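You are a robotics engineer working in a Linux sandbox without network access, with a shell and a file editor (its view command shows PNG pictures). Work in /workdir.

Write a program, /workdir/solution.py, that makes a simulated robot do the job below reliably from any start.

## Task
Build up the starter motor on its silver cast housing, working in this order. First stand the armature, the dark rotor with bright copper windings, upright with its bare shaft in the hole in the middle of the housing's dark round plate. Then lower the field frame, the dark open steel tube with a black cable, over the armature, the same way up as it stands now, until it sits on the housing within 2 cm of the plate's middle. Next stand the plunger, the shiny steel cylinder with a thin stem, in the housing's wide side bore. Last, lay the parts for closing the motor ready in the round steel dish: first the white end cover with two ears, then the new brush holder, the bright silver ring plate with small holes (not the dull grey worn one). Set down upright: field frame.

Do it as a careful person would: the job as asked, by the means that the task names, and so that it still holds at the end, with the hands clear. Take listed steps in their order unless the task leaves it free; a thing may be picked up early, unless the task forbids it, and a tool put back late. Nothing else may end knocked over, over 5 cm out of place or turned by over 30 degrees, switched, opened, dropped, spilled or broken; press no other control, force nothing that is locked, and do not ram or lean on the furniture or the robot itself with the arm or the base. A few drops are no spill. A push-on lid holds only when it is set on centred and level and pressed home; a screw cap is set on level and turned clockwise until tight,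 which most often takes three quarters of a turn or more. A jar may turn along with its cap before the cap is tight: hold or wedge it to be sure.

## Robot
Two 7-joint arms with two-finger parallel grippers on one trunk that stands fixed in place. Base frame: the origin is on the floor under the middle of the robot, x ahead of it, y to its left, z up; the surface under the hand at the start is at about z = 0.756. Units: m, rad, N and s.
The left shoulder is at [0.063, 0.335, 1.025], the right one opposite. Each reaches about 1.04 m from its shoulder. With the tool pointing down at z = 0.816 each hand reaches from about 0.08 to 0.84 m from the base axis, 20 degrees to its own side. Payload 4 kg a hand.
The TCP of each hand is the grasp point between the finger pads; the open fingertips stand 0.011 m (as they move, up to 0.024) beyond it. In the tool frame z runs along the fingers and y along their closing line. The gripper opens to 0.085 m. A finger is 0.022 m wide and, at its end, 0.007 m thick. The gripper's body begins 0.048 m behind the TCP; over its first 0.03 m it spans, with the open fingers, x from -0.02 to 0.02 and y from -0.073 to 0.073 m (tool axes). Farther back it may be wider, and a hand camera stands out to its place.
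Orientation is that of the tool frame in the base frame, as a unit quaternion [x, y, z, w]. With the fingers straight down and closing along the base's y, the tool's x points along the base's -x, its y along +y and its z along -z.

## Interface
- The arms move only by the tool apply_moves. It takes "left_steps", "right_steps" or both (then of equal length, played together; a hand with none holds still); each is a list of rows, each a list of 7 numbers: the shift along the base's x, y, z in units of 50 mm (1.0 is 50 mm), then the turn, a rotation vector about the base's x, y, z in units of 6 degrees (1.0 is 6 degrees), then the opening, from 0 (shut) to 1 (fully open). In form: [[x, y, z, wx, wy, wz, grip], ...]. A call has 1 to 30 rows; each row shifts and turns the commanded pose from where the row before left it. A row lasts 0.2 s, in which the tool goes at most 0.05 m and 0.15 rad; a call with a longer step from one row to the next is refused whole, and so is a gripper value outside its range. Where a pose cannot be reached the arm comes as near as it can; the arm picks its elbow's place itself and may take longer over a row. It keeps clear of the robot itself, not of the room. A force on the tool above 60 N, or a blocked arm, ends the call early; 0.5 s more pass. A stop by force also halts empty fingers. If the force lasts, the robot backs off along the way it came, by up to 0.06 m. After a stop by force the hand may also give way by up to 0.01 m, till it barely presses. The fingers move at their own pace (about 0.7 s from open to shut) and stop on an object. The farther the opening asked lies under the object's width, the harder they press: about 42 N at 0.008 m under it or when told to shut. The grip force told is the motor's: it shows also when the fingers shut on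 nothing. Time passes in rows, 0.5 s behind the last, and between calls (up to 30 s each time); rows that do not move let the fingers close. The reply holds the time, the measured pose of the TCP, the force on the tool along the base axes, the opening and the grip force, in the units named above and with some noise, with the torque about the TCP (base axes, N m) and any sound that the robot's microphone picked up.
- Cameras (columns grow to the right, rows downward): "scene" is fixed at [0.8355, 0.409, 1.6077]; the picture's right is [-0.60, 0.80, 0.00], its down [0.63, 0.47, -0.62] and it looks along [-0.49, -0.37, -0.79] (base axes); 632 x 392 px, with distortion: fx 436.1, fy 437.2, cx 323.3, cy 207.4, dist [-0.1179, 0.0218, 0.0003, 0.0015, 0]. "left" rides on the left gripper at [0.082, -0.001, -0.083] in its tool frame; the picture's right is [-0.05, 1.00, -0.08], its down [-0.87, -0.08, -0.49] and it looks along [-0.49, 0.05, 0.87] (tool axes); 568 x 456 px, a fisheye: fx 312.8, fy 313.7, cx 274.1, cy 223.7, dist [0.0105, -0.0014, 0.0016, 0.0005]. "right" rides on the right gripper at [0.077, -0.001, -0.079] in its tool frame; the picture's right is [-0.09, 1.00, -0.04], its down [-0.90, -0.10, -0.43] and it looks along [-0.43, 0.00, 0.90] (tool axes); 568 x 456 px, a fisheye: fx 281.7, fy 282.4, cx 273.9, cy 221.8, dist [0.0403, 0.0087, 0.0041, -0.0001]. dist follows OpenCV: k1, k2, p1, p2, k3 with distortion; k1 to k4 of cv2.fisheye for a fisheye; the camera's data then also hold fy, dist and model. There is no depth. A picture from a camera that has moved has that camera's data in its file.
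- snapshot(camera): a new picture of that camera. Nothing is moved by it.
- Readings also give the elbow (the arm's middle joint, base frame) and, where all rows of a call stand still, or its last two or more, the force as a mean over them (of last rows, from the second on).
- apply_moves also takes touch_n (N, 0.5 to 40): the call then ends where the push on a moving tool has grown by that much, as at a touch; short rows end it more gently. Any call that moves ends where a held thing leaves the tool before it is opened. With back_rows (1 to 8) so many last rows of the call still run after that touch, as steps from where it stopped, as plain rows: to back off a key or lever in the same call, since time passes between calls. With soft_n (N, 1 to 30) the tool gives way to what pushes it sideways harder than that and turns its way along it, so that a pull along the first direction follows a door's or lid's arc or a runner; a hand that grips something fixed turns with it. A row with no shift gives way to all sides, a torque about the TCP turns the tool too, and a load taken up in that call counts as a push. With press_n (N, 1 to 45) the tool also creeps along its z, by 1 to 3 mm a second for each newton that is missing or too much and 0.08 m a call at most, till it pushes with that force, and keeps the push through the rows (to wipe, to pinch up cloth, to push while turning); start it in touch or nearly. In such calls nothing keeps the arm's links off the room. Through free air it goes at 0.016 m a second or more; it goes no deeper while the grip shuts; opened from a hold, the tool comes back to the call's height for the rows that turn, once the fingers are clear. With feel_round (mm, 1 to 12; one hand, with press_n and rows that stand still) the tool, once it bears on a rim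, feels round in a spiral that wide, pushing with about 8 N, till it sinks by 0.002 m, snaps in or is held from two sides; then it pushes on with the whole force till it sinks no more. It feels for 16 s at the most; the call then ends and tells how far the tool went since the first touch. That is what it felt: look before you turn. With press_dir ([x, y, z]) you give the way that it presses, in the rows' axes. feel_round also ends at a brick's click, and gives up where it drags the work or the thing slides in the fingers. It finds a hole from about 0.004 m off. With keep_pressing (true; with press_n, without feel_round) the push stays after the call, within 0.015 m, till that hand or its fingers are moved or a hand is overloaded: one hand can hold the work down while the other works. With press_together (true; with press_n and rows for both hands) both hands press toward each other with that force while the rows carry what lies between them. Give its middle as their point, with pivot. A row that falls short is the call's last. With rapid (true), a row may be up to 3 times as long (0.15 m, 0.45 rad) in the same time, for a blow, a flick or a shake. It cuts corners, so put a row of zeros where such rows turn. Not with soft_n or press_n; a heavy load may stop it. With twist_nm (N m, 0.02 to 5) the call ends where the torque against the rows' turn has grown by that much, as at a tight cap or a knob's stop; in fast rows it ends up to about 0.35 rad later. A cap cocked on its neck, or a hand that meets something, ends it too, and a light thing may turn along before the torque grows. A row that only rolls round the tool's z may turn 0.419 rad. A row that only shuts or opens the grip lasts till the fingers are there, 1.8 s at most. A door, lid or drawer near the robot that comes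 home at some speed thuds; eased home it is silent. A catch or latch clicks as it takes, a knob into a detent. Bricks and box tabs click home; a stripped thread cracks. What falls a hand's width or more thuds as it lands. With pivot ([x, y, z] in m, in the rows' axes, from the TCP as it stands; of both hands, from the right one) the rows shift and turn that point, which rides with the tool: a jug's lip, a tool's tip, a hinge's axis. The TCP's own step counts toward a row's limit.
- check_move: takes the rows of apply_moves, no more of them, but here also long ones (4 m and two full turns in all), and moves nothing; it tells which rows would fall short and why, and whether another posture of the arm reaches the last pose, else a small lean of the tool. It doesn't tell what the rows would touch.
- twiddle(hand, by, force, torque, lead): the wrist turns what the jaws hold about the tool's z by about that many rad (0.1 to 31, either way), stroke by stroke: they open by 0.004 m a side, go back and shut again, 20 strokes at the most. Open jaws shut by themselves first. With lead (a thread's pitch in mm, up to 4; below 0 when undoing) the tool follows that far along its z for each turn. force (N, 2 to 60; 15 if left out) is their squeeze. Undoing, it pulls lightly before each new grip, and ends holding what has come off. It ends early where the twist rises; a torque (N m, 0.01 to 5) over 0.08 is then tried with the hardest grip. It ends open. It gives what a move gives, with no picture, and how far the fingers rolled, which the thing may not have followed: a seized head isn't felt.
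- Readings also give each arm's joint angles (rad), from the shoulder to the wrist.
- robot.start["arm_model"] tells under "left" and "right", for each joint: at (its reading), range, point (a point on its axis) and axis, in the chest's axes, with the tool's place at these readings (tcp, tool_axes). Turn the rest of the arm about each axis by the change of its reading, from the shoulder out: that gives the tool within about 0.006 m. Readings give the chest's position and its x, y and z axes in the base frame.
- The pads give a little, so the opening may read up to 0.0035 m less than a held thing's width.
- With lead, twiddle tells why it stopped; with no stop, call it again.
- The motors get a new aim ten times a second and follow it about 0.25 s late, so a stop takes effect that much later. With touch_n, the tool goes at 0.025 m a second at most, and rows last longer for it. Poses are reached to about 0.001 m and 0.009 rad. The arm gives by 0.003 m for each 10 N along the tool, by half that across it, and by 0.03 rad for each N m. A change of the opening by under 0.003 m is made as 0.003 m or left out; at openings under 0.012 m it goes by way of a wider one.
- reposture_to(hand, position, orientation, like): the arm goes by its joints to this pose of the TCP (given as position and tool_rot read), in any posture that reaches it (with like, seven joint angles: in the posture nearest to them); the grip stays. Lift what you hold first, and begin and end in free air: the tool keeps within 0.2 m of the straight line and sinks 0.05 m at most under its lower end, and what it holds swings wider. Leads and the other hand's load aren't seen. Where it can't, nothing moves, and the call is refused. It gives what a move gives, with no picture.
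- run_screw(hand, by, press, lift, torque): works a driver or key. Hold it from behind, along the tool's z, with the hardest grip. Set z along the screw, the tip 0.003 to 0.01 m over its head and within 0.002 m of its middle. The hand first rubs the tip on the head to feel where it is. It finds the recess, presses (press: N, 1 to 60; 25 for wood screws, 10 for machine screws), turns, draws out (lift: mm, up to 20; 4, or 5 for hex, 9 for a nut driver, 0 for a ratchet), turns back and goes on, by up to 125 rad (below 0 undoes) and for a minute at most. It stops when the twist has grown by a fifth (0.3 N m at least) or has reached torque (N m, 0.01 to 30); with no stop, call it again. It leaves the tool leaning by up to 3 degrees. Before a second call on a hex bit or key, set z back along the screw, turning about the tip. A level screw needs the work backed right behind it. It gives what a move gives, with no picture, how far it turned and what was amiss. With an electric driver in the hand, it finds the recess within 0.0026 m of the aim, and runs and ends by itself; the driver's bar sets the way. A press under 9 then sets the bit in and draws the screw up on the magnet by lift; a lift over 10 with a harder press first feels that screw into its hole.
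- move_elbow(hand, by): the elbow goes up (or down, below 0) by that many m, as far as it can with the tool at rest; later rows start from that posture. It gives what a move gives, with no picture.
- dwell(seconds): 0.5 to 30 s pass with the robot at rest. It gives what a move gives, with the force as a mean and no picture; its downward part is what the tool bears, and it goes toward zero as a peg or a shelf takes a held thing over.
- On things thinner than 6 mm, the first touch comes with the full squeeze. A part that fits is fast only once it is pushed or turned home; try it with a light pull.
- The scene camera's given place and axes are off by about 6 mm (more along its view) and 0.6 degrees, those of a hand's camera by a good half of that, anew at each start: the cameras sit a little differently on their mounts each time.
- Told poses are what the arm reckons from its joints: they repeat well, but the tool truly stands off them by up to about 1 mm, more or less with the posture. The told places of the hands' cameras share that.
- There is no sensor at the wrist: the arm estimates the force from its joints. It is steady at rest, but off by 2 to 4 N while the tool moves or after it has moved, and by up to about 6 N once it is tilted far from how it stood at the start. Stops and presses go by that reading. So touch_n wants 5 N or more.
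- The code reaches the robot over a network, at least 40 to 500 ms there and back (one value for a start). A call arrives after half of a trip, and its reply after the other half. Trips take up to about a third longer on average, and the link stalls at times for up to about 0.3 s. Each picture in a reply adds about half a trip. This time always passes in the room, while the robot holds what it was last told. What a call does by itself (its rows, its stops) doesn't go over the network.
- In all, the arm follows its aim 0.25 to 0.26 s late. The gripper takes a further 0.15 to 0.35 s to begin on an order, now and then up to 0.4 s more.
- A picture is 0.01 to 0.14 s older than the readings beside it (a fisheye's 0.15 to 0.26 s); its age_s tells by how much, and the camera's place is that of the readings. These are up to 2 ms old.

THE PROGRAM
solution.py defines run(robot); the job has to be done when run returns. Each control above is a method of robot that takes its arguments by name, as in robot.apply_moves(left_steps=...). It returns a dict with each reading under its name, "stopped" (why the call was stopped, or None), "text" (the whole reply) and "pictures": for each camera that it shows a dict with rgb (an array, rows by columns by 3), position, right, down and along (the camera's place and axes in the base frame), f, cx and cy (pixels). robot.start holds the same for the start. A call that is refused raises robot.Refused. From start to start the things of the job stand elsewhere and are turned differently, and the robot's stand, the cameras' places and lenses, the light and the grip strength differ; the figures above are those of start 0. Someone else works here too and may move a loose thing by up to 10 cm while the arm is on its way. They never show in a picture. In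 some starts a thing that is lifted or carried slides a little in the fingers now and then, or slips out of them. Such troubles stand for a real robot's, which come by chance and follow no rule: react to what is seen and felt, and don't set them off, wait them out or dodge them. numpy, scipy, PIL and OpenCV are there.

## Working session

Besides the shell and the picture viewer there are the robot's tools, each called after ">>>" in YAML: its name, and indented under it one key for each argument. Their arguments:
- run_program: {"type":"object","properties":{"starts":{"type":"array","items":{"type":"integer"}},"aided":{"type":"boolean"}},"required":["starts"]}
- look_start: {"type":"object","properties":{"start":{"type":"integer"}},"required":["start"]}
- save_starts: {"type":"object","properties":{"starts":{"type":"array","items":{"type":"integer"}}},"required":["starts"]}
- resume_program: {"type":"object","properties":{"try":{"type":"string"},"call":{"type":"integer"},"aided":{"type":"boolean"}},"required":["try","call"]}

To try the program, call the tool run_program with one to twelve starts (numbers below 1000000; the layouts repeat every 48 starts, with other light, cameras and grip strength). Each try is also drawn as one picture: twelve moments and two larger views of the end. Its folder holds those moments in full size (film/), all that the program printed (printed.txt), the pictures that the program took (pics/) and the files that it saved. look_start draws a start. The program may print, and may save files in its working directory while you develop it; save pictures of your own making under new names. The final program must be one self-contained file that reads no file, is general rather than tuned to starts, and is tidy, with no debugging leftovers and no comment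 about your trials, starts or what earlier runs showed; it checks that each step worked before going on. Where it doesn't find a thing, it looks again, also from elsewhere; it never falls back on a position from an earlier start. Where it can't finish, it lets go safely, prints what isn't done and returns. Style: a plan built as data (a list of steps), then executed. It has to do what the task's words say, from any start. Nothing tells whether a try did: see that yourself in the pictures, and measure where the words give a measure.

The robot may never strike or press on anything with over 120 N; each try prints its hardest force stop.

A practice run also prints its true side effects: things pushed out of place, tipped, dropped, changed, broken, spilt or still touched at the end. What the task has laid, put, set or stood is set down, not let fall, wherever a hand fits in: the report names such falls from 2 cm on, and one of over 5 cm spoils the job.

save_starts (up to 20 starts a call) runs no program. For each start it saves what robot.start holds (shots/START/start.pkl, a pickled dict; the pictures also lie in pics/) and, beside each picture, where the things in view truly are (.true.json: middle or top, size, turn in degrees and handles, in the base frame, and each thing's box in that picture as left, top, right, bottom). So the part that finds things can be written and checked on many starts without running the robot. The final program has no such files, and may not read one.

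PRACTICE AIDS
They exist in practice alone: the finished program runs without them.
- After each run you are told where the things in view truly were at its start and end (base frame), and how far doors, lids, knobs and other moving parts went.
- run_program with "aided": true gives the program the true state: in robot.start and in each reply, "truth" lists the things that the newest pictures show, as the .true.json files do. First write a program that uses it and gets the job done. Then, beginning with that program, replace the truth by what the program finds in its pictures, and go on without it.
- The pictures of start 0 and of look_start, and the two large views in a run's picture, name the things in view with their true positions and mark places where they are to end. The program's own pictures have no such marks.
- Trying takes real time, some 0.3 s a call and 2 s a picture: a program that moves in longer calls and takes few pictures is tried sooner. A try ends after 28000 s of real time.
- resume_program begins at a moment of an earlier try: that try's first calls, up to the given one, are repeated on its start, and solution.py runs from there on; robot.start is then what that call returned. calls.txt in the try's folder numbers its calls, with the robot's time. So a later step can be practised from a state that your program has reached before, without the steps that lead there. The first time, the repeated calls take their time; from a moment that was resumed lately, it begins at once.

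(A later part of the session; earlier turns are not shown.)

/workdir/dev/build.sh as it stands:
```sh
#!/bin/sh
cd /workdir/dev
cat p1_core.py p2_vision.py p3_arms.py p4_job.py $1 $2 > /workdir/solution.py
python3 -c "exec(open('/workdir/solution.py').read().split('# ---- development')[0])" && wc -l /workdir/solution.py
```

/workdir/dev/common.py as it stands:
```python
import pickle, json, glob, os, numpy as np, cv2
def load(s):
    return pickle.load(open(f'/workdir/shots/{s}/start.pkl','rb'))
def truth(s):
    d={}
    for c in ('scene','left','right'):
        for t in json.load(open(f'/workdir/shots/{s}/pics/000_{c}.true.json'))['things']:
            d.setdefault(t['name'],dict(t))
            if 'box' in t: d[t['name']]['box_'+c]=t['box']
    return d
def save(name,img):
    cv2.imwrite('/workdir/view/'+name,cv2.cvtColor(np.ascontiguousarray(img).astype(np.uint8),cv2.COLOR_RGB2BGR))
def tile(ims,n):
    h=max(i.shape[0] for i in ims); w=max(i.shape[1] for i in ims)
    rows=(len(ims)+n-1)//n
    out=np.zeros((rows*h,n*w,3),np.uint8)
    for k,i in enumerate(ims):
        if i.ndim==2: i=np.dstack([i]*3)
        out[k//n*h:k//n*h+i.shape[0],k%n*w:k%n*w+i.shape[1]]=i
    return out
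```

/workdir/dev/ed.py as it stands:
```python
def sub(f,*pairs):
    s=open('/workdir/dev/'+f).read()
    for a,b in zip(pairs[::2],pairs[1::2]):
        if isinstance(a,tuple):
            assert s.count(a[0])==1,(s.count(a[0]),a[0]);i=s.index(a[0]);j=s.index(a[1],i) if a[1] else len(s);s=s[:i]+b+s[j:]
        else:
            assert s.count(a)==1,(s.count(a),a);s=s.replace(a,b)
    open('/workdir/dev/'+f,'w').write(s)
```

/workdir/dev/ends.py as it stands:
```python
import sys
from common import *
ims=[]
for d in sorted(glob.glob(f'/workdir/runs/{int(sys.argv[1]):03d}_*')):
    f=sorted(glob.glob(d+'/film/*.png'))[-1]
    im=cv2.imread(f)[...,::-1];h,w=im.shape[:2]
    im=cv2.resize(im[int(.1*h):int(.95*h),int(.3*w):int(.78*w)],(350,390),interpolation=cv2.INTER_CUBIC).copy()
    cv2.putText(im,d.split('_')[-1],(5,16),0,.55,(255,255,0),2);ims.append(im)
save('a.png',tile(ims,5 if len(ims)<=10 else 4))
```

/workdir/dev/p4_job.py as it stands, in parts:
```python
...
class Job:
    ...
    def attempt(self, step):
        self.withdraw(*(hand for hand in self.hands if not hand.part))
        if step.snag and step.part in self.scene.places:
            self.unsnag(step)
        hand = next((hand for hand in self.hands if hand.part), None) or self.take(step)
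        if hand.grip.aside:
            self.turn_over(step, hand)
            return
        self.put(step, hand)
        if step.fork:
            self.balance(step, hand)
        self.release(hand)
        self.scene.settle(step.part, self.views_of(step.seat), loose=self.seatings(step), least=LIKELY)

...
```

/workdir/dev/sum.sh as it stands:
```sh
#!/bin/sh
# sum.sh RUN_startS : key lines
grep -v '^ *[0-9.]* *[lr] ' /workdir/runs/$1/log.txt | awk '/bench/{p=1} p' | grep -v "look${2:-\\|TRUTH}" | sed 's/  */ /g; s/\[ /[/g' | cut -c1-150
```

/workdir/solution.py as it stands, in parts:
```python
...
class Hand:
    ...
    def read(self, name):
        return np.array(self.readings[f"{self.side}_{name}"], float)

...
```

```bash
cd /workdir/dev; ./build.sh; cp ../solution.py clean_v2.py; python3 ends.py 62; for r in 060_start323 062_start325 062_start332; do echo == $r; ./sum.sh $r | awk '/STEP 3/,/STEP 4/' | grep -v 'grease\|ERROR\|fall' | head -7; done; echo == 327; grep -B5 -A3 'TROUBLE' ../runs/062_start327/log.txt | sed 's/  */ /g' | cut -c1-150;  ./sum.sh 062_start327 | grep 'field frame' | head -8
```

```text
1543 /workdir/solution.py
== 060_start323
 302.9 STEP 3 end cover call 144
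 323.8 GRIP end cover left 33 -20 255 [826.2 397.3 803.5] z[19.4 3.1 -53.8] x9 0.4s
 323.8 confirm end cover [0.74] [-0.5 -0.7 0. ]
 333.8 TROUBLE the fingers did not close on the end cover []
 340.5 SEARCH end cover
 352.3 settle end cover [740.4 390.4 751.7] z[0. 0. 57.3] x117 [0.84, 0.81, 0.81, 0.81, 0.8, 0.8] 7.2s
 368.8 GRIP end cover left 33 -20 255 [733.7 389. 803.5] z[19.2 4.1 -53.8] x12 0.4s
== 062_start325
 413.9 STEP 3 end cover call 167
 435.8 GRIP end cover left 33 -35 210 [875.6 271.3 811.2] z[32.5 5.1 -46.9] x9 0.4s
 435.8 confirm end cover [0.74] [-0.2 -1. -0. ]
 447.5 TROUBLE the fingers did not close on the end cover []
 455.1 SEARCH end cover
 468.7 settle end cover [808.8 254.8 761. ] z[0. 0. 57.3] x162 [0.89, 0.88, 0.88, 0.88, 0.88, 0.87] 6.7s
 489.6 GRIP end cover left 33 -20 195 [801.9 255.1 812.8] z[19.6 -1. -53.8] x-3 0.4s
== 062_start332
 347.4 STEP 3 end cover call 154
 372.4 GRIP end cover left 31 0 270 [717.1 299.1 807. ] z[0. -0. -57.3] x-3 0.4s
 372.4 confirm end cover [0.85] [0. -0.5 -0. ]
 382.7 TROUBLE the fingers did not close on the end cover []
 389.4 SEARCH end cover
 402.3 settle end cover [782.9 330.7 759.5] z[-0. 0. 57.3] x87 [0.83, 0.83, 0.83, 0.83, 0.83, 0.82] 11.5s
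 426.7 GRIP end cover left 33 -20 300 [776.8 327.6 811.3] z[17.5 8.9 -53.8] x27 0.4s
== 327
 190.1 GRIP field frame right 105 -48 -50 [481.3 149. 877.4] z[ 16.6 39.2 -38.3] x67 1.2s
 190.1 look 19 right
 190.1 confirm field frame [0.63] [ 0.2 -0.4 0. ]
 192.1 r 5 [481.2 148.6 926.2] z[ 16.8 39.3 -38.1] x67 F [ 0.5 0.1 -0.8] w85.3 e14/59 
 194.4 r 13 T [481.9 148.3 910.6] z[ 16.3 39.5 -38.2] x67 F [-0.4 -2. 0.9] w85.3 e15/57 touch
 194.4 TROUBLE the fingers met something on their way to the field frame []
 195.9 r 4 [480.2 148.3 911.3] z[ 16. 39.5 -38.3] x67 F [-2.4 -2.2 2.1] w81.7 e15/58 
 197.5 r 4 [481.5 148.1 910.5] z[ 16.5 39.4 -38.2] x67 F [ 0.5 -3.6 1.5] w85.3 e15/57 
 201.0 r 14 T [480.9 148.8 975.2] z[ 16.6 39.3 -38.2] x67 F [-0.7 -0.4 -0.8] w85.3 e10/62 
 172.2 STEP 1 field frame call 71
 190.1 GRIP field frame right 105 -48 -50 [481.3 149. 877.4] z[16.6 39.2 -38.3] x67 1.2s
 190.1 confirm field frame [0.63] [0.2 -0.4 0. ]
 194.4 TROUBLE the fingers met something on their way to the field frame []
 201.0 SEARCH field frame
 223.2 settle field frame [482.1 151.5 769.8] z[-0. 0. 57.3] x150 [0.71, 0.38, 0.35, 0.35, 0.34, 0.33] 5.4s
 247.3 GRIP field frame right 105 -48 200 [479.3 152. 877.4] z[41.9 -7.4 -38.3] x-10 0.9s
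 247.3 confirm field frame [0.7] [-1. 0.5 -0. ]
```

View /workdir/view/a.png

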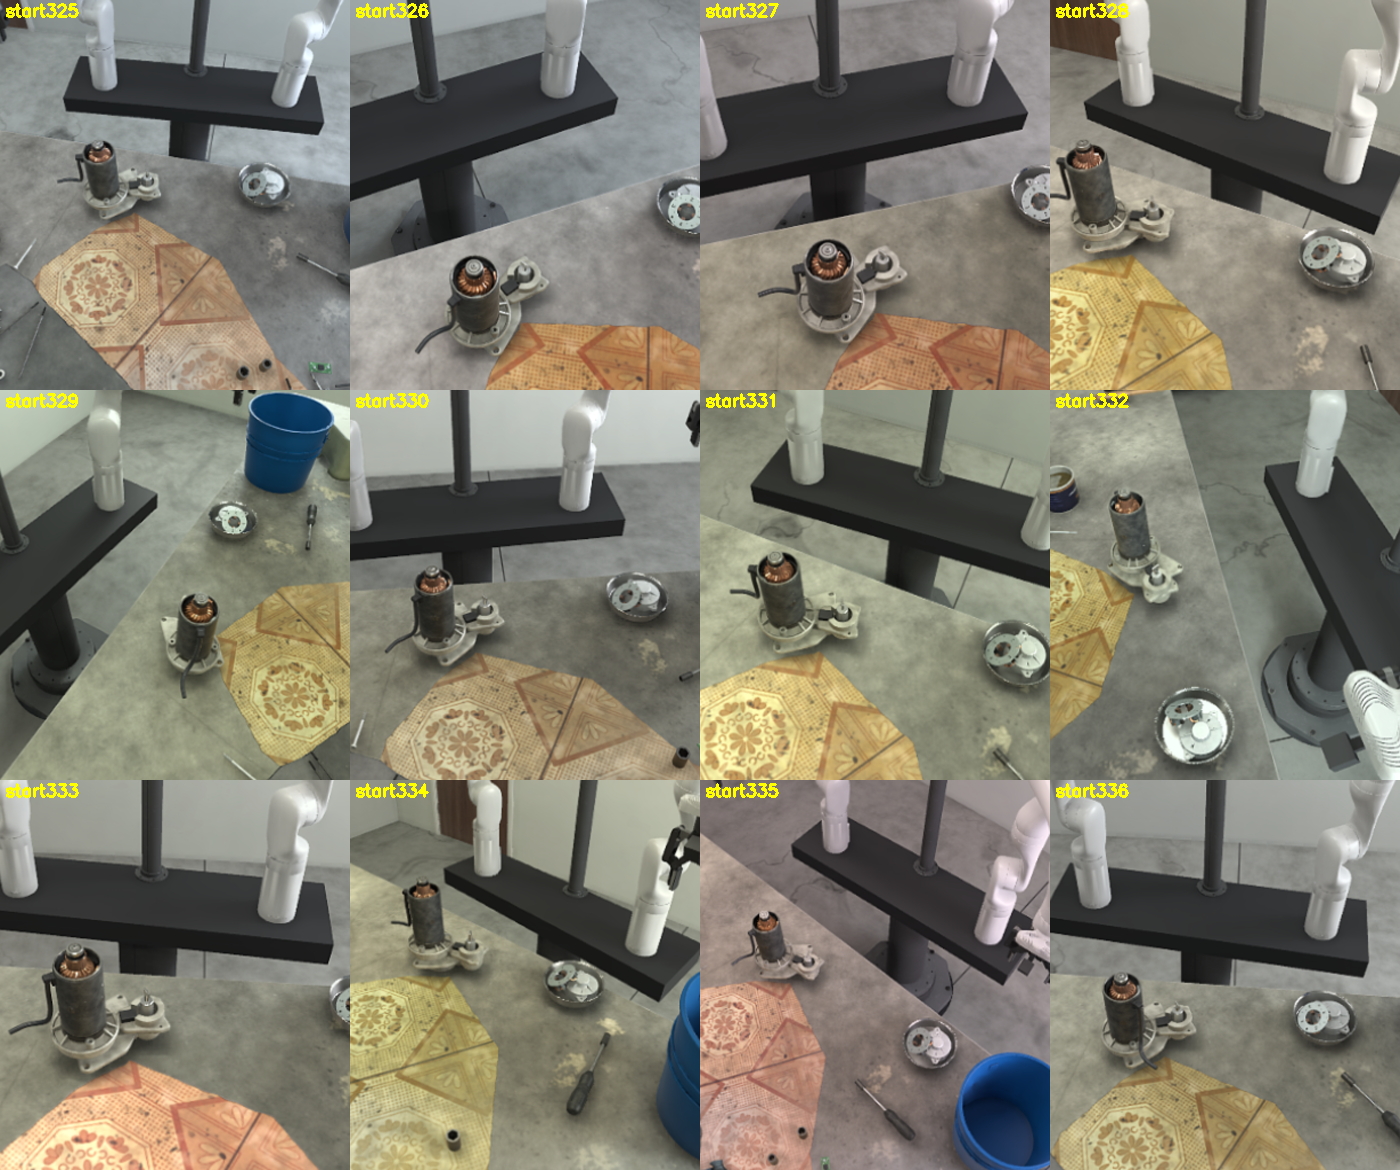

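```bash
cd /workdir/dev; ./sum.sh 062_start325 | awk '/STEP 4/,0' | grep -v 'grease\|ERROR' | cut -c1-135; ./sum.sh 062_start334 | awk '/STEP 2/,/STEP 3/' | grep -v 'grease\|ERROR' | cut -c1-135 | head -14
```

```text
 533.6 STEP 4 brush holder call 220
 549.0 GRIP brush holder left 17 0 345 [473.2 3.9 780. ] z[-0. 0. -57.3] x-15 2.5s
 549.0 confirm brush holder [0.95] [-0.8 -0.6 0. ]
 562.8 TROUBLE stopped in row 7 (left hand): the held thing left the tool; the commanded pose is now the measured one []
 570.6 SEARCH brush holder
 591.9 settle brush holder [469.6 0.3 761. ] z[-0. 0. 57.3] x-0 [0.97, 0.97, 0.96, 0.96, 0.96, 0.96] 4.6s
 616.8 GRIP brush holder left 17 0 285 [469.6 0.3 780. ] z[0. -0. -57.3] x-75 2.4s
 616.8 confirm brush holder [0.95] [-0.4 -0.1 0. ]
 630.5 TROUBLE stopped in row 7 (left hand): the held thing left the tool; the commanded pose is now the measured one []
 637.9 SEARCH brush holder
 658.8 settle brush holder [469. 0.8 761. ] z[-0. 0. 57.3] x0 [0.98, 0.98, 0.98, 0.97, 0.97, 0.97] 4.0s
 683.0 GRIP brush holder left 17 0 30 [469. 0.8 780. ] z[0. -0. -57.3] x30 2.5s
 683.0 confirm brush holder [0.95] [-0. -1. 0.]
 703.2 TROUBLE the dish is not where it was [516.7 203.3 867.9] [0.41]
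 703.2 SEARCH dish
 714.6 settle dish [503.2 225.3 761. ] z[-0. -0. 57.3] x-0 [0.63, 0.45, 0.38, 0.25] 0.2s
 723.7 confirm dish [0.84] [-4.3 2.7 -0. ]
 723.7 hold [0. -0.3 19.5] z[-0.1 0.1 -57.3] x30 -> [0.1 0.3 19.1] z[0.5 0.2 -57.3] x30 [0.88, 0.49, 0.47, 0.47, 0.42, 0.42]
 728.0 confirm dish [0.85] [-0.4 -0.1 -0. ]
 728.0 hold [0.1 0.3 19.1] z[0.5 0.2 -57.3] x30 -> [0.1 0.6 19.3] z[0.5 0.2 -57.3] x30 [0.85, 0.56, 0.46, 0.45, 0.43, 0.42]
 744.6 settle brush holder [510.3 209.6 794.1] z[6.4 -34.6 45.2] x-88 [0.92, 0.92, 0.92, 0.91, 0.91, 0.91] 1.3s
 744.6 fall 2
 751.1 END
 281.2 STEP 2 plunger call 132
 299.1 GRIP plunger left 71 -55 0 [386.5 -145.1 780.7] z[32.5 4.6 -46.9] x-172 0.1s
 299.1 confirm plunger [0.66] [-1.5 1.3 0. ]
 329.5 confirm side bore [0.65] [1.7 -1.2 0. ]
 329.5 hold [-57.7 -0.7 61.9] z[46.9 0.2 -33. ] x-0 -> [-51.9 -0.9 70.2] z[43.7 0.4 -37.1] x-0 [0.82, 0.66, 0.62, 0.62, 0.6, 0.57]
 338.6 confirm side bore [0.64] [-0.1 0.1 -0. ]
 338.6 hold [-51.9 -0.9 70.2] z[43.7 0.4 -37.1] x-0 -> [-49.8 -0.4 79.1] z[37.6 0.5 -43.2] x-0 [0.62, 0.61, 0.59, 0.57, 0.56, 0.55]
 349.6 confirm side bore [0.56] [0.1 0. 0. ]
 349.6 hold [-49.8 -0.4 79.1] z[37.6 0.5 -43.2] x-0 -> [-54.8 -0.8 82. ] z[39.2 0.7 -41.8] x-0 [0.63, 0.61, 0.59, 0.57, 0.55, 0.53]
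 379.3 drift [-0.9 -11.7 4.2]
 382.8 TROUBLE the plunger has slipped from the fingers [488.4 67.9 777.2] []
 389.6 SEARCH plunger
 409.9 settle plunger [486.9 72.3 772. ] z[7.1 -13.7 55.2] x-62 [0.67, 0.61, 0.6, 0.55, 0.54, 0.54] 4.1s
 409.9 fall 7
```

```bash
cd /workdir/dev; cat > /tmp/e.py <<'E'
from ed import sub
sub('p4_job.py',
'''        if step.snag and step.part in self.scene.places:
''','''        if step.snag in self.scene.places and step.part in self.scene.places:
''')
E
PYTHONPATH=. python3 /tmp/e.py; ./build.sh; cp ../solution.py clean_v2.py; cd ..; awk 'length>120' solution.py; echo "-- comments"; grep -n '#' solution.py | grep -v '# ----' | cut -c1-140; echo "-- io"; grep -nE 'open\(|pickle|truth|imread|imwrite|print\(|sleep' solution.py; python3 - <<'E'
import ast,re
s=open('solution.py').read();t=ast.parse(s)
names=[a.asname or a.name for n in ast.walk(t) if isinstance(n,(ast.Import,ast.ImportFrom)) for a in n.names]
names+=[n.name for n in ast.walk(t) if isinstance(n,(ast.FunctionDef,ast.ClassDef))]
names+=[x.id for n in t.body if isinstance(n,ast.Assign) for g in n.targets for x in ast.walk(g) if isinstance(x,ast.Name)]
print('unused:',[n for n in set(names) if len(re.findall(r'\b'+n+r'\b',s))<2])
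E
```

```text
1543 /workdir/solution.py
-- comments
670:        self.other = None  # the other hand
671:        self.part = None  # the shape that it holds
672:        self.grip = None  # how it took that part
673:        self.source = None  # where that part was before
674:        self.hold = None  # that part's pose in the tool frame
675:        self.claims = []  # tool poses that the other hand has to leave room for
851:        self.missed = {}  # where the things that have gone missing were before
852:        self.seats = {}  # what the parts that are in place rest in
853:        self.pail = np.zeros(3)  # x, y and radius
854:        self.free = np.zeros(2)  # the stretch of y that the job takes up; clutter may stand beyond it
1096:HEADROOM = 25  # mm, for a part that slides or swings in the fingers while it is carried
1111:        self.let_go = 0.0  # the height at which the fingers last parted with something
1112:        self.tried = []  # tool poses at which the fingers have gone for a part before
1128:    # Looking
1187:            if TIN in scene.places:  # a falling part may have pushed it
1234:    # Choosing
1269:    # Handling
1340:            if hand.feel(over @ hand.hold.inverse(), force=12):  # it hangs lower in the fingers than it seemed
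-- io
1513:                print(f"{step.words}: {trouble}")
1535:            print("done:", open_steps.pop(0).words)
1537:        print("giving up:", trouble)
1541:        print("the hands are not clear:", trouble)
1543:        print("not done:", step.words)
unused: ['__matmul__', '__call__']
```

>>> run_program:
  starts: [337,338,339,340,341,342,343,344,345,346,347,348]

```text
start 337: the program ran to its end; ended at 577 s after 242 calls; force stops 0; side effects: none; picture: runs/063_start337/film.png
truly, at the start (base frame, m): armature middle [0.489, -0.387, 0.87], turned 131.0 degrees; housing bearing bore top [0.516, -0.132, 0.804], turned -96.0 degrees; field frame middle [0.53, 0.108, 0.832], turned 80.0 degrees; field frame seat top [0.516, -0.132, 0.846], turned -96.0 degrees; solenoid plunger middle [0.374, -0.213, 0.776], turned -95.0 degrees; end cover middle [0.622, 0.277, 0.783], turned -106.0 degrees; screw dish top [0.448, 0.347, 0.778], turned 118.0 degrees; brush holder middle [0.408, 0.121, 0.774], turned -143.0 degrees; drive housing middle [0.503, -0.083, 0.807], turned -96.0 degrees; number three carbon brush middle [0.425, 0.133, 0.773], slid to -0.0 (shut 0.0, open 0.007); number four carbon brush middle [0.395, 0.138, 0.773], slid to -0.0 (shut 0.0, open 0.007); shift lever middle [0.486, -0.031, 0.799], turned to -0.0 degrees (shut 0.0, open 25.0); field lead middle [0.579, 0.151, 0.806]; steel parts dish middle [0.448, 0.347, 0.785], turned 118.0 degrees; six by eighty-five millimetre hex bolt middle [0.696, -0.319, 0.768], turned 71.0 degrees
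truly, at the end (base frame, m): armature middle [0.516, -0.132, 0.91], turned 119.0 degrees; housing bearing bore top [0.516, -0.132, 0.804], turned -96.0 degrees; field frame middle [0.522, -0.127, 0.914], turned 37.0 degrees; field frame seat top [0.516, -0.132, 0.846], turned -96.0 degrees; solenoid plunger middle [0.484, -0.021, 0.833], turned -74.0 degrees; end cover middle [0.437, 0.364, 0.797], turned -136.0 degrees; screw dish top [0.447, 0.348, 0.778], turned 118.0 degrees; brush holder middle [0.463, 0.322, 0.804], turned -169.0 degrees; empty pail middle [0.554, 0.672, 0.882], turned 82.0 degrees; empty pail handle middle [0.564, 0.747, 0.912], turned to -0.0 degrees (shut 0.0, open 236.0); number four carbon brush middle [0.462, 0.342, 0.812], slid to -0.0 (shut 0.0, open 0.007); number one carbon brush middle [0.443, 0.319, 0.81], slid to -0.0 (shut 0.0, open 0.007); number three carbon brush middle [0.482, 0.327, 0.797], slid to -0.0 (shut 0.0, open 0.007); steel parts dish middle [0.447, 0.348, 0.785], turned 118.0 degrees; number two carbon brush middle [0.463, 0.304, 0.794], slid to -0.0 (shut 0.0, open 0.007); foil seal middle [0.693, -0.453, 0.834], its own corners [[0.685, -0.416, 0.833], [0.665, -0.479, 0.834], [0.701, -0.49, 0.833], [0.721, -0.428, 0.834]], 100% lying open
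truly, parts that move: number three carbon brush slides from 0 (shut) to 7 (open) mm: -0 at the start, -0 to -0 on the way, -0 at the end; number four carbon brush slides from 0 (shut) to 7 (open) mm: -0 at the start, -0 to -0 on the way, -0 at the end; shift lever turns from 0 (shut) to 25 (open) degrees: -0 at the start, -0 to -0 on the way, -0 at the end; number two carbon brush slides from 0 (shut) to 7 (open) mm: -0 at the start, -0 to -0 on the way, -0 at the end; number one carbon brush slides from 0 (shut) to 7 (open) mm: -0 at the start, -0 to -0 on the way, -0 at the end; empty pail handle turns from 0 (shut) to 236 (open) degrees: -0 at the start, -0 to -0 on the way, -0 at the end; scrap pail handle turns from 0 (shut) to 236 (open) degrees: -0 at the start, -0 to -0 on the way, -0 at the end
stand the armature in the hole of the housing's plate: stopped in row 10 (right hand): the held thing left the tool; the commanded pose is now the measured one
done: stand the armature in the hole of the housing's plate
done: lower the field frame over the armature
done: stand the plunger in the side bore
done: lay the end cover in the dish
done: lay the new brush holder in the dish

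start 338: the program ran to its end; ended at 591 s after 261 calls; force stops 0; side effects: none; picture: runs/063_start338/film.png
truly, at the start (base frame, m): armature middle [0.491, -0.474, 0.861], turned 11.0 degrees; housing bearing bore top [0.601, -0.178, 0.795], turned -95.0 degrees; field frame middle [0.641, 0.096, 0.823], turned -95.0 degrees; field frame seat top [0.601, -0.178, 0.837], turned -95.0 degrees; solenoid plunger middle [0.46, -0.261, 0.767], turned -94.0 degrees; end cover middle [0.722, 0.231, 0.774], turned -100.0 degrees; screw dish top [0.528, 0.337, 0.769], turned -135.0 degrees; brush holder middle [0.503, 0.03, 0.765], turned -50.0 degrees; drive housing middle [0.588, -0.13, 0.798], turned -95.0 degrees; number three carbon brush middle [0.49, 0.046, 0.764], slid to -0.0 (shut 0.0, open 0.007); field lead middle [0.595, 0.05, 0.797]; number two carbon brush middle [0.519, 0.043, 0.764], slid to -0.0 (shut 0.0, open 0.007); steel parts dish middle [0.528, 0.337, 0.776], turned -135.0 degrees; six by eighty-five millimetre hex bolt middle [0.783, -0.364, 0.759], turned 72.0 degrees
truly, at the end (base frame, m): armature middle [0.602, -0.179, 0.901], turned -4.0 degrees; housing bearing bore top [0.601, -0.178, 0.795], turned -95.0 degrees; field frame middle [0.607, -0.184, 0.905], turned -51.0 degrees; field frame seat top [0.601, -0.178, 0.837], turned -95.0 degrees; solenoid plunger middle [0.568, -0.068, 0.824], turned -72.0 degrees; plunger bore top [0.568, -0.068, 0.773], turned -95.0 degrees; end cover middle [0.517, 0.357, 0.788], turned -162.0 degrees; screw dish top [0.526, 0.339, 0.769], turned -136.0 degrees; brush holder middle [0.54, 0.315, 0.795], turned -97.0 degrees; empty pail middle [0.599, 0.6, 0.878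], turned 67.0 degrees; empty pail handle middle [0.629, 0.674, 0.909], turned to -0.0 degrees (shut 0.0, open 236.0); number three carbon brush middle [0.542, 0.334, 0.804], slid to -0.0 (shut 0.0, open 0.007); number four carbon brush middle [0.52, 0.314, 0.804], slid to -0.0 (shut 0.0, open 0.007); steel parts dish middle [0.526, 0.339, 0.776], turned -136.0 degrees; number two carbon brush middle [0.558, 0.318, 0.786], slid to -0.0 (shut 0.0, open 0.007); field lead middle [0.607, -0.248, 0.878]
truly, parts that move: number three carbon brush slides from 0 (shut) to 7 (open) mm: -0 at the start, -0 to -0 on the way, -0 at the end; number two carbon brush slides from 0 (shut) to 7 (open) mm: -0 at the start, -0 to -0 on the way, -0 at the end; number one carbon brush slides from 0 (shut) to 7 (open) mm: -0 at the start, -0 to -0 on the way, -0 at the end; shift lever turns from 0 (shut) to 25 (open) degrees: -0 at the start, -0 to -0 on the way, -0 at the end; number four carbon brush slides from 0 (shut) to 7 (open) mm: -0 at the start, -0 to -0 on the way, -0 at the end; empty pail handle turns from 0 (shut) to 236 (open) degrees: -0 at the start, -0 to -0 on the way, -0 at the end
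stand the armature in the hole of the housing's plate: the armature has slid off its grip
done: stand the armature in the hole of the housing's plate
done: lower the field frame over the armature
done: stand the plunger in the side bore
lay the end cover in the dish: stopped in row 10 (left hand): the held thing left the tool; the commanded pose is now the measured one
done: lay the end cover in the dish
done: lay the new brush holder in the dish

start 339: the program ran to its end; ended at 545 s after 228 calls; force stops 0; side effects: none; picture: runs/063_start339/film.png
truly, at the start (base frame, m): armature middle [0.486, -0.228, 0.864], turned 8.0 degrees; housing bearing bore top [0.625, -0.048, 0.799], turned -87.0 degrees; field frame middle [0.621, 0.229, 0.826], turned -87.0 degrees; field frame seat top [0.625, -0.048, 0.841], turned -87.0 degrees; solenoid plunger middle [0.498, -0.151, 0.77], turned -85.0 degrees; plunger bore top [0.575, 0.056, 0.777], turned -87.0 degrees; end cover middle [0.692, 0.368, 0.778], turned -178.0 degrees; screw dish top [0.489, 0.254, 0.773], turned -84.0 degrees; brush holder middle [0.449, 0.045, 0.768], turned 0.0 degrees; steel parts dish middle [0.489, 0.254, 0.78], turned -84.0 degrees; field lead middle [0.584, 0.176, 0.8]; number two carbon brush middle [0.449, 0.066, 0.767], slid to -0.0 (shut 0.0, open 0.007); number four carbon brush middle [0.449, 0.024, 0.767], slid to -0.0 (shut 0.0, open 0.007); drive housing middle [0.604, -0.002, 0.802], turned -87.0 degrees
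truly, at the end (base frame, m): armature middle [0.625, -0.048, 0.904], turned 57.0 degrees; housing bearing bore top [0.625, -0.048, 0.799], turned -87.0 degrees; field frame middle [0.631, -0.054, 0.908], turned -49.0 degrees; field frame seat top [0.625, -0.048, 0.841], turned -87.0 degrees; solenoid plunger middle [0.575, 0.056, 0.828], turned -63.0 degrees; plunger bore top [0.575, 0.056, 0.777], turned -87.0 degrees; end cover middle [0.478, 0.271, 0.792], turned -166.0 degrees; screw dish top [0.488, 0.254, 0.773], turned -84.0 degrees; brush holder middle [0.503, 0.23, 0.799], turned -11.0 degrees; empty pail middle [0.547, 0.741, 0.87], turned 83.0 degrees; empty pail handle middle [0.556, 0.813, 0.899], turned to -0.0 degrees (shut 0.0, open 236.0)
truly, parts that move: number two carbon brush slides from 0 (shut) to 7 (open) mm: -0 at the start, -0 to -0 on the way, -0 at the end; number four carbon brush slides from 0 (shut) to 7 (open) mm: -0 at the start, -0 to -0 on the way, -0 at the end; number one carbon brush slides from 0 (shut) to 7 (open) mm: -0 at the start, -0 to -0 on the way, -0 at the end; shift lever turns from 0 (shut) to 25 (open) degrees: -0 at the start, -0 to -0 on the way, -0 at the end; number three carbon brush slides from 0 (shut) to 7 (open) mm: -0 at the start, -0 to -0 on the way, -0 at the end; empty pail handle turns from 0 (shut) to 236 (open) degrees: -0 at the start, -0 to -0 on the way, -0 at the end
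done: stand the armature in the hole of the housing's plate
done: lower the field frame over the armature
done: stand the plunger in the side bore
lay the end cover in the dish: the fingers did not close on the end cover
done: lay the end cover in the dish
done: lay the new brush holder in the dish

start 340: the program ran to its end; ended at 431 s after 190 calls; force stops 0; side effects: none; picture: runs/063_start340/film.png
truly, at the start (base frame, m): armature middle [0.474, -0.498, 0.871], turned -6.0 degrees; housing bearing bore top [0.541, -0.194, 0.806], turned -96.0 degrees; field frame middle [0.597, 0.068, 0.833], turned -147.0 degrees; field frame seat top [0.541, -0.194, 0.848], turned -96.0 degrees; solenoid plunger middle [0.399, -0.274, 0.777], turned -95.0 degrees; end cover middle [0.647, 0.194, 0.785], turned 0.0 degrees; screw dish top [0.469, 0.304, 0.78], turned 162.0 degrees; brush holder middle [0.42, 0.071, 0.775], turned 120.0 degrees; drive housing middle [0.528, -0.145, 0.809], turned -96.0 degrees; number one carbon brush middle [0.41, 0.089, 0.774], slid to -0.0 (shut 0.0, open 0.007); field lead middle [0.532, 0.075, 0.807]; number four carbon brush middle [0.438, 0.081, 0.774], slid to -0.0 (shut 0.0, open 0.007); steel parts dish middle [0.469, 0.304, 0.787], turned 162.0 degrees
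truly, at the end (base frame, m): armature middle [0.542, -0.194, 0.911], turned 19.0 degrees; housing bearing bore top [0.542, -0.194, 0.806], turned -96.0 degrees; field frame middle [0.545, -0.201, 0.915], turned -63.0 degrees; field frame seat top [0.542, -0.194, 0.848], turned -96.0 degrees; solenoid plunger middle [0.508, -0.083, 0.835], turned -73.0 degrees; plunger bore top [0.509, -0.083, 0.784], turned -96.0 degrees; end cover middle [0.459, 0.322, 0.799], turned 15.0 degrees; screw dish top [0.468, 0.305, 0.78], turned 162.0 degrees; brush holder middle [0.484, 0.28, 0.806], turned 88.0 degrees; empty pail middle [0.571, 0.629, 0.881], turned 49.0 degrees; empty pail handle middle [0.621, 0.686, 0.91], turned to -0.0 degrees (shut 0.0, open 236.0); field lead middle [0.531, -0.265, 0.888]; number one carbon brush middle [0.484, 0.299, 0.814], slid to -0.0 (shut 0.0, open 0.007); number two carbon brush middle [0.464, 0.277, 0.814], slid to -0.0 (shut 0.0, open 0.007); steel parts dish middle [0.468, 0.305, 0.787], turned 162.0 degrees; number four carbon brush middle [0.502, 0.283, 0.796], slid to -0.0 (shut 0.0, open 0.007)
truly, parts that move: number one carbon brush slides from 0 (shut) to 7 (open) mm: -0 at the start, -0 to -0 on the way, -0 at the end; number four carbon brush slides from 0 (shut) to 7 (open) mm: -0 at the start, -0 to -0 on the way, -0 at the end; number three carbon brush slides from 0 (shut) to 7 (open) mm: -0 at the start, -0 to -0 on the way, -0 at the end; shift lever turns from 0 (shut) to 25 (open) degrees: -0 at the start, -0 to -0 on the way, -0 at the end; number two carbon brush slides from 0 (shut) to 7 (open) mm: -0 at the start, -0 to -0 on the way, -0 at the end; empty pail handle turns from 0 (shut) to 236 (open) degrees: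 -0 at the start, -0 to -0 on the way, -0 at the end
done: stand the armature in the hole of the housing's plate
done: lower the field frame over the armature
done: stand the plunger in the side bore
done: lay the end cover in the dish
done: lay the new brush holder in the dish

start 341: the program ran to its end; ended at 463 s after 223 calls; force stops 0; side effects: none; picture: runs/063_start341/film.png
truly, at the start (base frame, m): armature middle [0.628, -0.272, 0.858], turned -54.0 degrees; housing bearing bore top [0.577, -0.117, 0.792], turned -88.0 degrees; field frame middle [0.601, 0.161, 0.82], turned 116.0 degrees; field frame seat top [0.577, -0.117, 0.834], turned -88.0 degrees; solenoid plunger middle [0.448, -0.218, 0.764], turned -86.0 degrees; plunger bore top [0.529, -0.012, 0.77], turned -88.0 degrees; end cover middle [0.642, 0.302, 0.772], turned -93.0 degrees; screw dish top [0.43, 0.382, 0.766], turned 96.0 degrees; brush holder middle [0.441, 0.103, 0.762], turned 50.0 degrees; steel parts dish middle [0.43, 0.382, 0.773], turned 96.0 degrees; field lead middle [0.616, 0.224, 0.794]; number one carbon brush middle [0.455, 0.119, 0.761], slid to -0.0 (shut 0.0, open 0.007); number two carbon brush middle [0.425, 0.117, 0.761], slid to -0.0 (shut 0.0, open 0.007); number four carbon brush middle [0.457, 0.09, 0.761], slid to -0.0 (shut 0.0, open 0.007); number three carbon brush middle [0.428, 0.087, 0.761], slid to -0.0 (shut 0.0, open 0.007); drive housing middle [0.557, -0.071, 0.795], turned -88.0 degrees
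truly, at the end (base frame, m): armature middle [0.577, -0.117, 0.898], turned -24.0 degrees; housing bearing bore top [0.577, -0.117, 0.792], turned -88.0 degrees; field frame middle [0.583, -0.112, 0.902], turned 43.0 degrees; field frame seat top [0.577, -0.117, 0.834], turned -88.0 degrees; solenoid plunger middle [0.53, -0.012, 0.821], turned -65.0 degrees; plunger bore top [0.529, -0.012, 0.77], turned -88.0 degrees; end cover middle [0.42, 0.399, 0.785], turned -135.0 degrees; screw dish top [0.43, 0.382, 0.766], turned 96.0 degrees; brush holder middle [0.444, 0.359, 0.795], turned 22.0 degrees; empty pail middle [0.508, 0.654, 0.872], turned 81.0 degrees; empty pail handle middle [0.52, 0.731, 0.903], turned to -0.0 degrees (shut 0.0, open 236.0); number two carbon brush middle [0.438, 0.376, 0.806], slid to -0.0 (shut 0.0, open 0.007); number three carbon brush middle [0.424, 0.351, 0.796], slid to -0.0 (shut 0.0, open 0.007); number one carbon brush middle [0.463, 0.367, 0.792], slid to -0.0 (shut 0.0, open 0.007); steel parts dish middle [0.43, 0.382, 0.773], turned 96.0 degrees; number four carbon brush middle [0.449, 0.343, 0.783], slid to -0.0 (shut 0.0, open 0.007)
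truly, parts that move: number one carbon brush slides from 0 (shut) to 7 (open) mm: -0 at the start, -0 to -0 on the way, -0 at the end; number two carbon brush slides from 0 (shut) to 7 (open) mm: -0 at the start, -0 to -0 on the way, -0 at the end; number four carbon brush slides from 0 (shut) to 7 (open) mm: -0 at the start, -0 to -0 on the way, -0 at the end; number three carbon brush slides from 0 (shut) to 7 (open) mm: -0 at the start, -0 to -0 on the way, -0 at the end; shift lever turns from 0 (shut) to 25 (open) degrees: -0 at the start, -0 to -0 on the way, -0 at the end; empty pail handle turns from 0 (shut) to 236 (open) degrees: -0 at the start, -0 to -0 on the way, -0 at the end
done: stand the armature in the hole of the housing's plate
done: lower the field frame over the armature
done: stand the plunger in the side bore
done: lay the end cover in the dish
done: lay the new brush holder in the dish

start 342: the program ran to its end; ended at 520 s after 228 calls; force stops 0; side effects: none; picture: runs/063_start342/film.png
truly, at the start (base frame, m): armature middle [0.488, -0.393, 0.872], turned 38.0 degrees; housing bearing bore top [0.564, -0.142, 0.806], turned -96.0 degrees; field frame middle [0.605, 0.077, 0.834], turned 166.0 degrees; field frame seat top [0.564, -0.142, 0.848], turned -96.0 degrees; solenoid plunger middle [0.421, -0.222, 0.778], turned -95.0 degrees; plunger bore top [0.532, -0.031, 0.784], turned -96.0 degrees; end cover middle [0.681, 0.263, 0.785], turned -81.0 degrees; screw dish top [0.516, 0.395, 0.78], turned 42.0 degrees; brush holder middle [0.43, 0.104, 0.776], turned 70.0 degrees; drive housing middle [0.551, -0.093, 0.809], turned -96.0 degrees; number one carbon brush middle [0.437, 0.124,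 0.775], slid to -0.0 (shut 0.0, open 0.007); number two carbon brush middle [0.41, 0.111, 0.775], slid to -0.0 (shut 0.0, open 0.007); field lead middle [0.565, 0.129, 0.808]; number four carbon brush middle [0.45, 0.097, 0.775], slid to -0.0 (shut 0.0, open 0.007); number three carbon brush middle [0.423, 0.084, 0.775], slid to -0.0 (shut 0.0, open 0.007); steel parts dish middle [0.516, 0.395, 0.787], turned 42.0 degrees
truly, at the end (base frame, m): armature middle [0.563, -0.141, 0.912], turned 83.0 degrees; housing bearing bore top [0.563, -0.142, 0.806], turned -97.0 degrees; field frame middle [0.557, -0.145, 0.916], turned -150.0 degrees; field frame seat top [0.563, -0.142, 0.848], turned -97.0 degrees; solenoid plunger middle [0.533, -0.03, 0.835], turned -74.0 degrees; plunger bore top [0.533, -0.03, 0.784], turned -97.0 degrees; end cover middle [0.507, 0.413, 0.799], turned -134.0 degrees; screw dish top [0.516, 0.396, 0.78], turned 42.0 degrees; brush holder middle [0.531, 0.372, 0.809], turned 39.0 degrees; empty pail middle [0.592, 0.694, 0.893], turned 60.0 degrees; number two carbon brush middle [0.519, 0.386, 0.82], slid to -0.0 (shut 0.0, open 0.007); number one carbon brush middle [0.547, 0.386, 0.81], slid to -0.0 (shut 0.0, open 0.007); number three carbon brush middle [0.514, 0.36, 0.807], slid to -0.0 (shut 0.0, open 0.007); empty pail handle middle [0.633, 0.766, 0.925], turned to -0.0 degrees (shut 0.0, open 236.0); steel parts dish middle [0.516, 0.396, 0.787], turned 42.0 degrees; number four carbon brush middle [0.542, 0.36, 0.797], slid to -0.0 (shut 0.0, open 0.007)
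truly, parts that move: number one carbon brush slides from 0 (shut) to 7 (open) mm: -0 at the start, -0 to -0 on the way, -0 at the end; number two carbon brush slides from 0 (shut) to 7 (open) mm: -0 at the start, -0 to -0 on the way, -0 at the end; number four carbon brush slides from 0 (shut) to 7 (open) mm: -0 at the start, -0 to -0 on the way, -0 at the end; number three carbon brush slides from 0 (shut) to 7 (open) mm: -0 at the start, -0 to -0 on the way, -0 at the end; shift lever turns from 0 (shut) to 25 (open) degrees: -0 at the start, -0 to -0 on the way, -0 at the end; empty pail handle turns from 0 (shut) to 236 (open) degrees: -0 at the start, -0 to -0 on the way, -0 at the end
done: stand the armature in the hole of the housing's plate
done: lower the field frame over the armature
done: stand the plunger in the side bore
lay the end cover in the dish: the fingers did not close on the end cover
done: lay the end cover in the dish
done: lay the new brush holder in the dish

start 343: the program ran to its end; ended at 480 s after 209 calls; force stops 0; side effects: none; picture: runs/063_start343/film.png
truly, at the start (base frame, m): armature middle [0.505, -0.396, 0.872], turned -65.0 degrees; housing bearing bore top [0.535, -0.042, 0.807], turned -87.0 degrees; field frame middle [0.548, 0.189, 0.834], turned -168.0 degrees; field frame seat top [0.535, -0.042, 0.849], turned -87.0 degrees; solenoid plunger middle [0.407, -0.143, 0.778], turned -86.0 degrees; end cover middle [0.605, 0.345, 0.786], turned -105.0 degrees; screw dish top [0.407, 0.433, 0.781], turned 71.0 degrees; brush holder middle [0.371, 0.238, 0.776], turned -59.0 degrees; field lead middle [0.49, 0.218, 0.808]; number two carbon brush middle [0.389, 0.249, 0.775], slid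 to -0.0 (shut 0.0, open 0.007); number three carbon brush middle [0.36, 0.256, 0.775], slid to -0.0 (shut 0.0, open 0.007); shift lever middle [0.49, 0.053, 0.802], turned to -0.0 degrees (shut 0.0, open 25.0); steel parts dish middle [0.407, 0.433, 0.788], turned 71.0 degrees; drive housing middle [0.515, 0.004, 0.81], turned -87.0 degrees
truly, at the end (base frame, m): armature middle [0.535, -0.041, 0.912], turned -19.0 degrees; housing bearing bore top [0.535, -0.042, 0.807], turned -87.0 degrees; field frame middle [0.539, -0.035, 0.916], turned 59.0 degrees; field frame seat top [0.535, -0.042, 0.849], turned -87.0 degrees; solenoid plunger middle [0.486, 0.064, 0.836], turned -64.0 degrees; plunger bore top [0.486, 0.063, 0.785], turned -87.0 degrees; end cover middle [0.398, 0.45, 0.8], turned -135.0 degrees; screw dish top [0.407, 0.433, 0.781], turned 71.0 degrees; brush holder middle [0.421, 0.41, 0.807], turned -107.0 degrees; empty pail handle middle [0.383, 0.775, 0.918], turned to -0.0 degrees (shut 0.0, open 236.0); number three carbon brush middle [0.426, 0.428, 0.815], slid to -0.0 (shut 0.0, open 0.007); number four carbon brush middle [0.402, 0.411, 0.815], slid to -0.0 (shut 0.0, open 0.007); empty pail middle [0.455, 0.745, 0.887], turned 157.0 degrees; number two carbon brush middle [0.44, 0.409, 0.797], slid to -0.0 (shut 0.0, open 0.007); number one carbon brush middle [0.415, 0.392, 0.797], slid to -0.0 (shut 0.0, open 0.007); steel parts dish middle [0.407, 0.433, 0.788], turned 71.0 degrees
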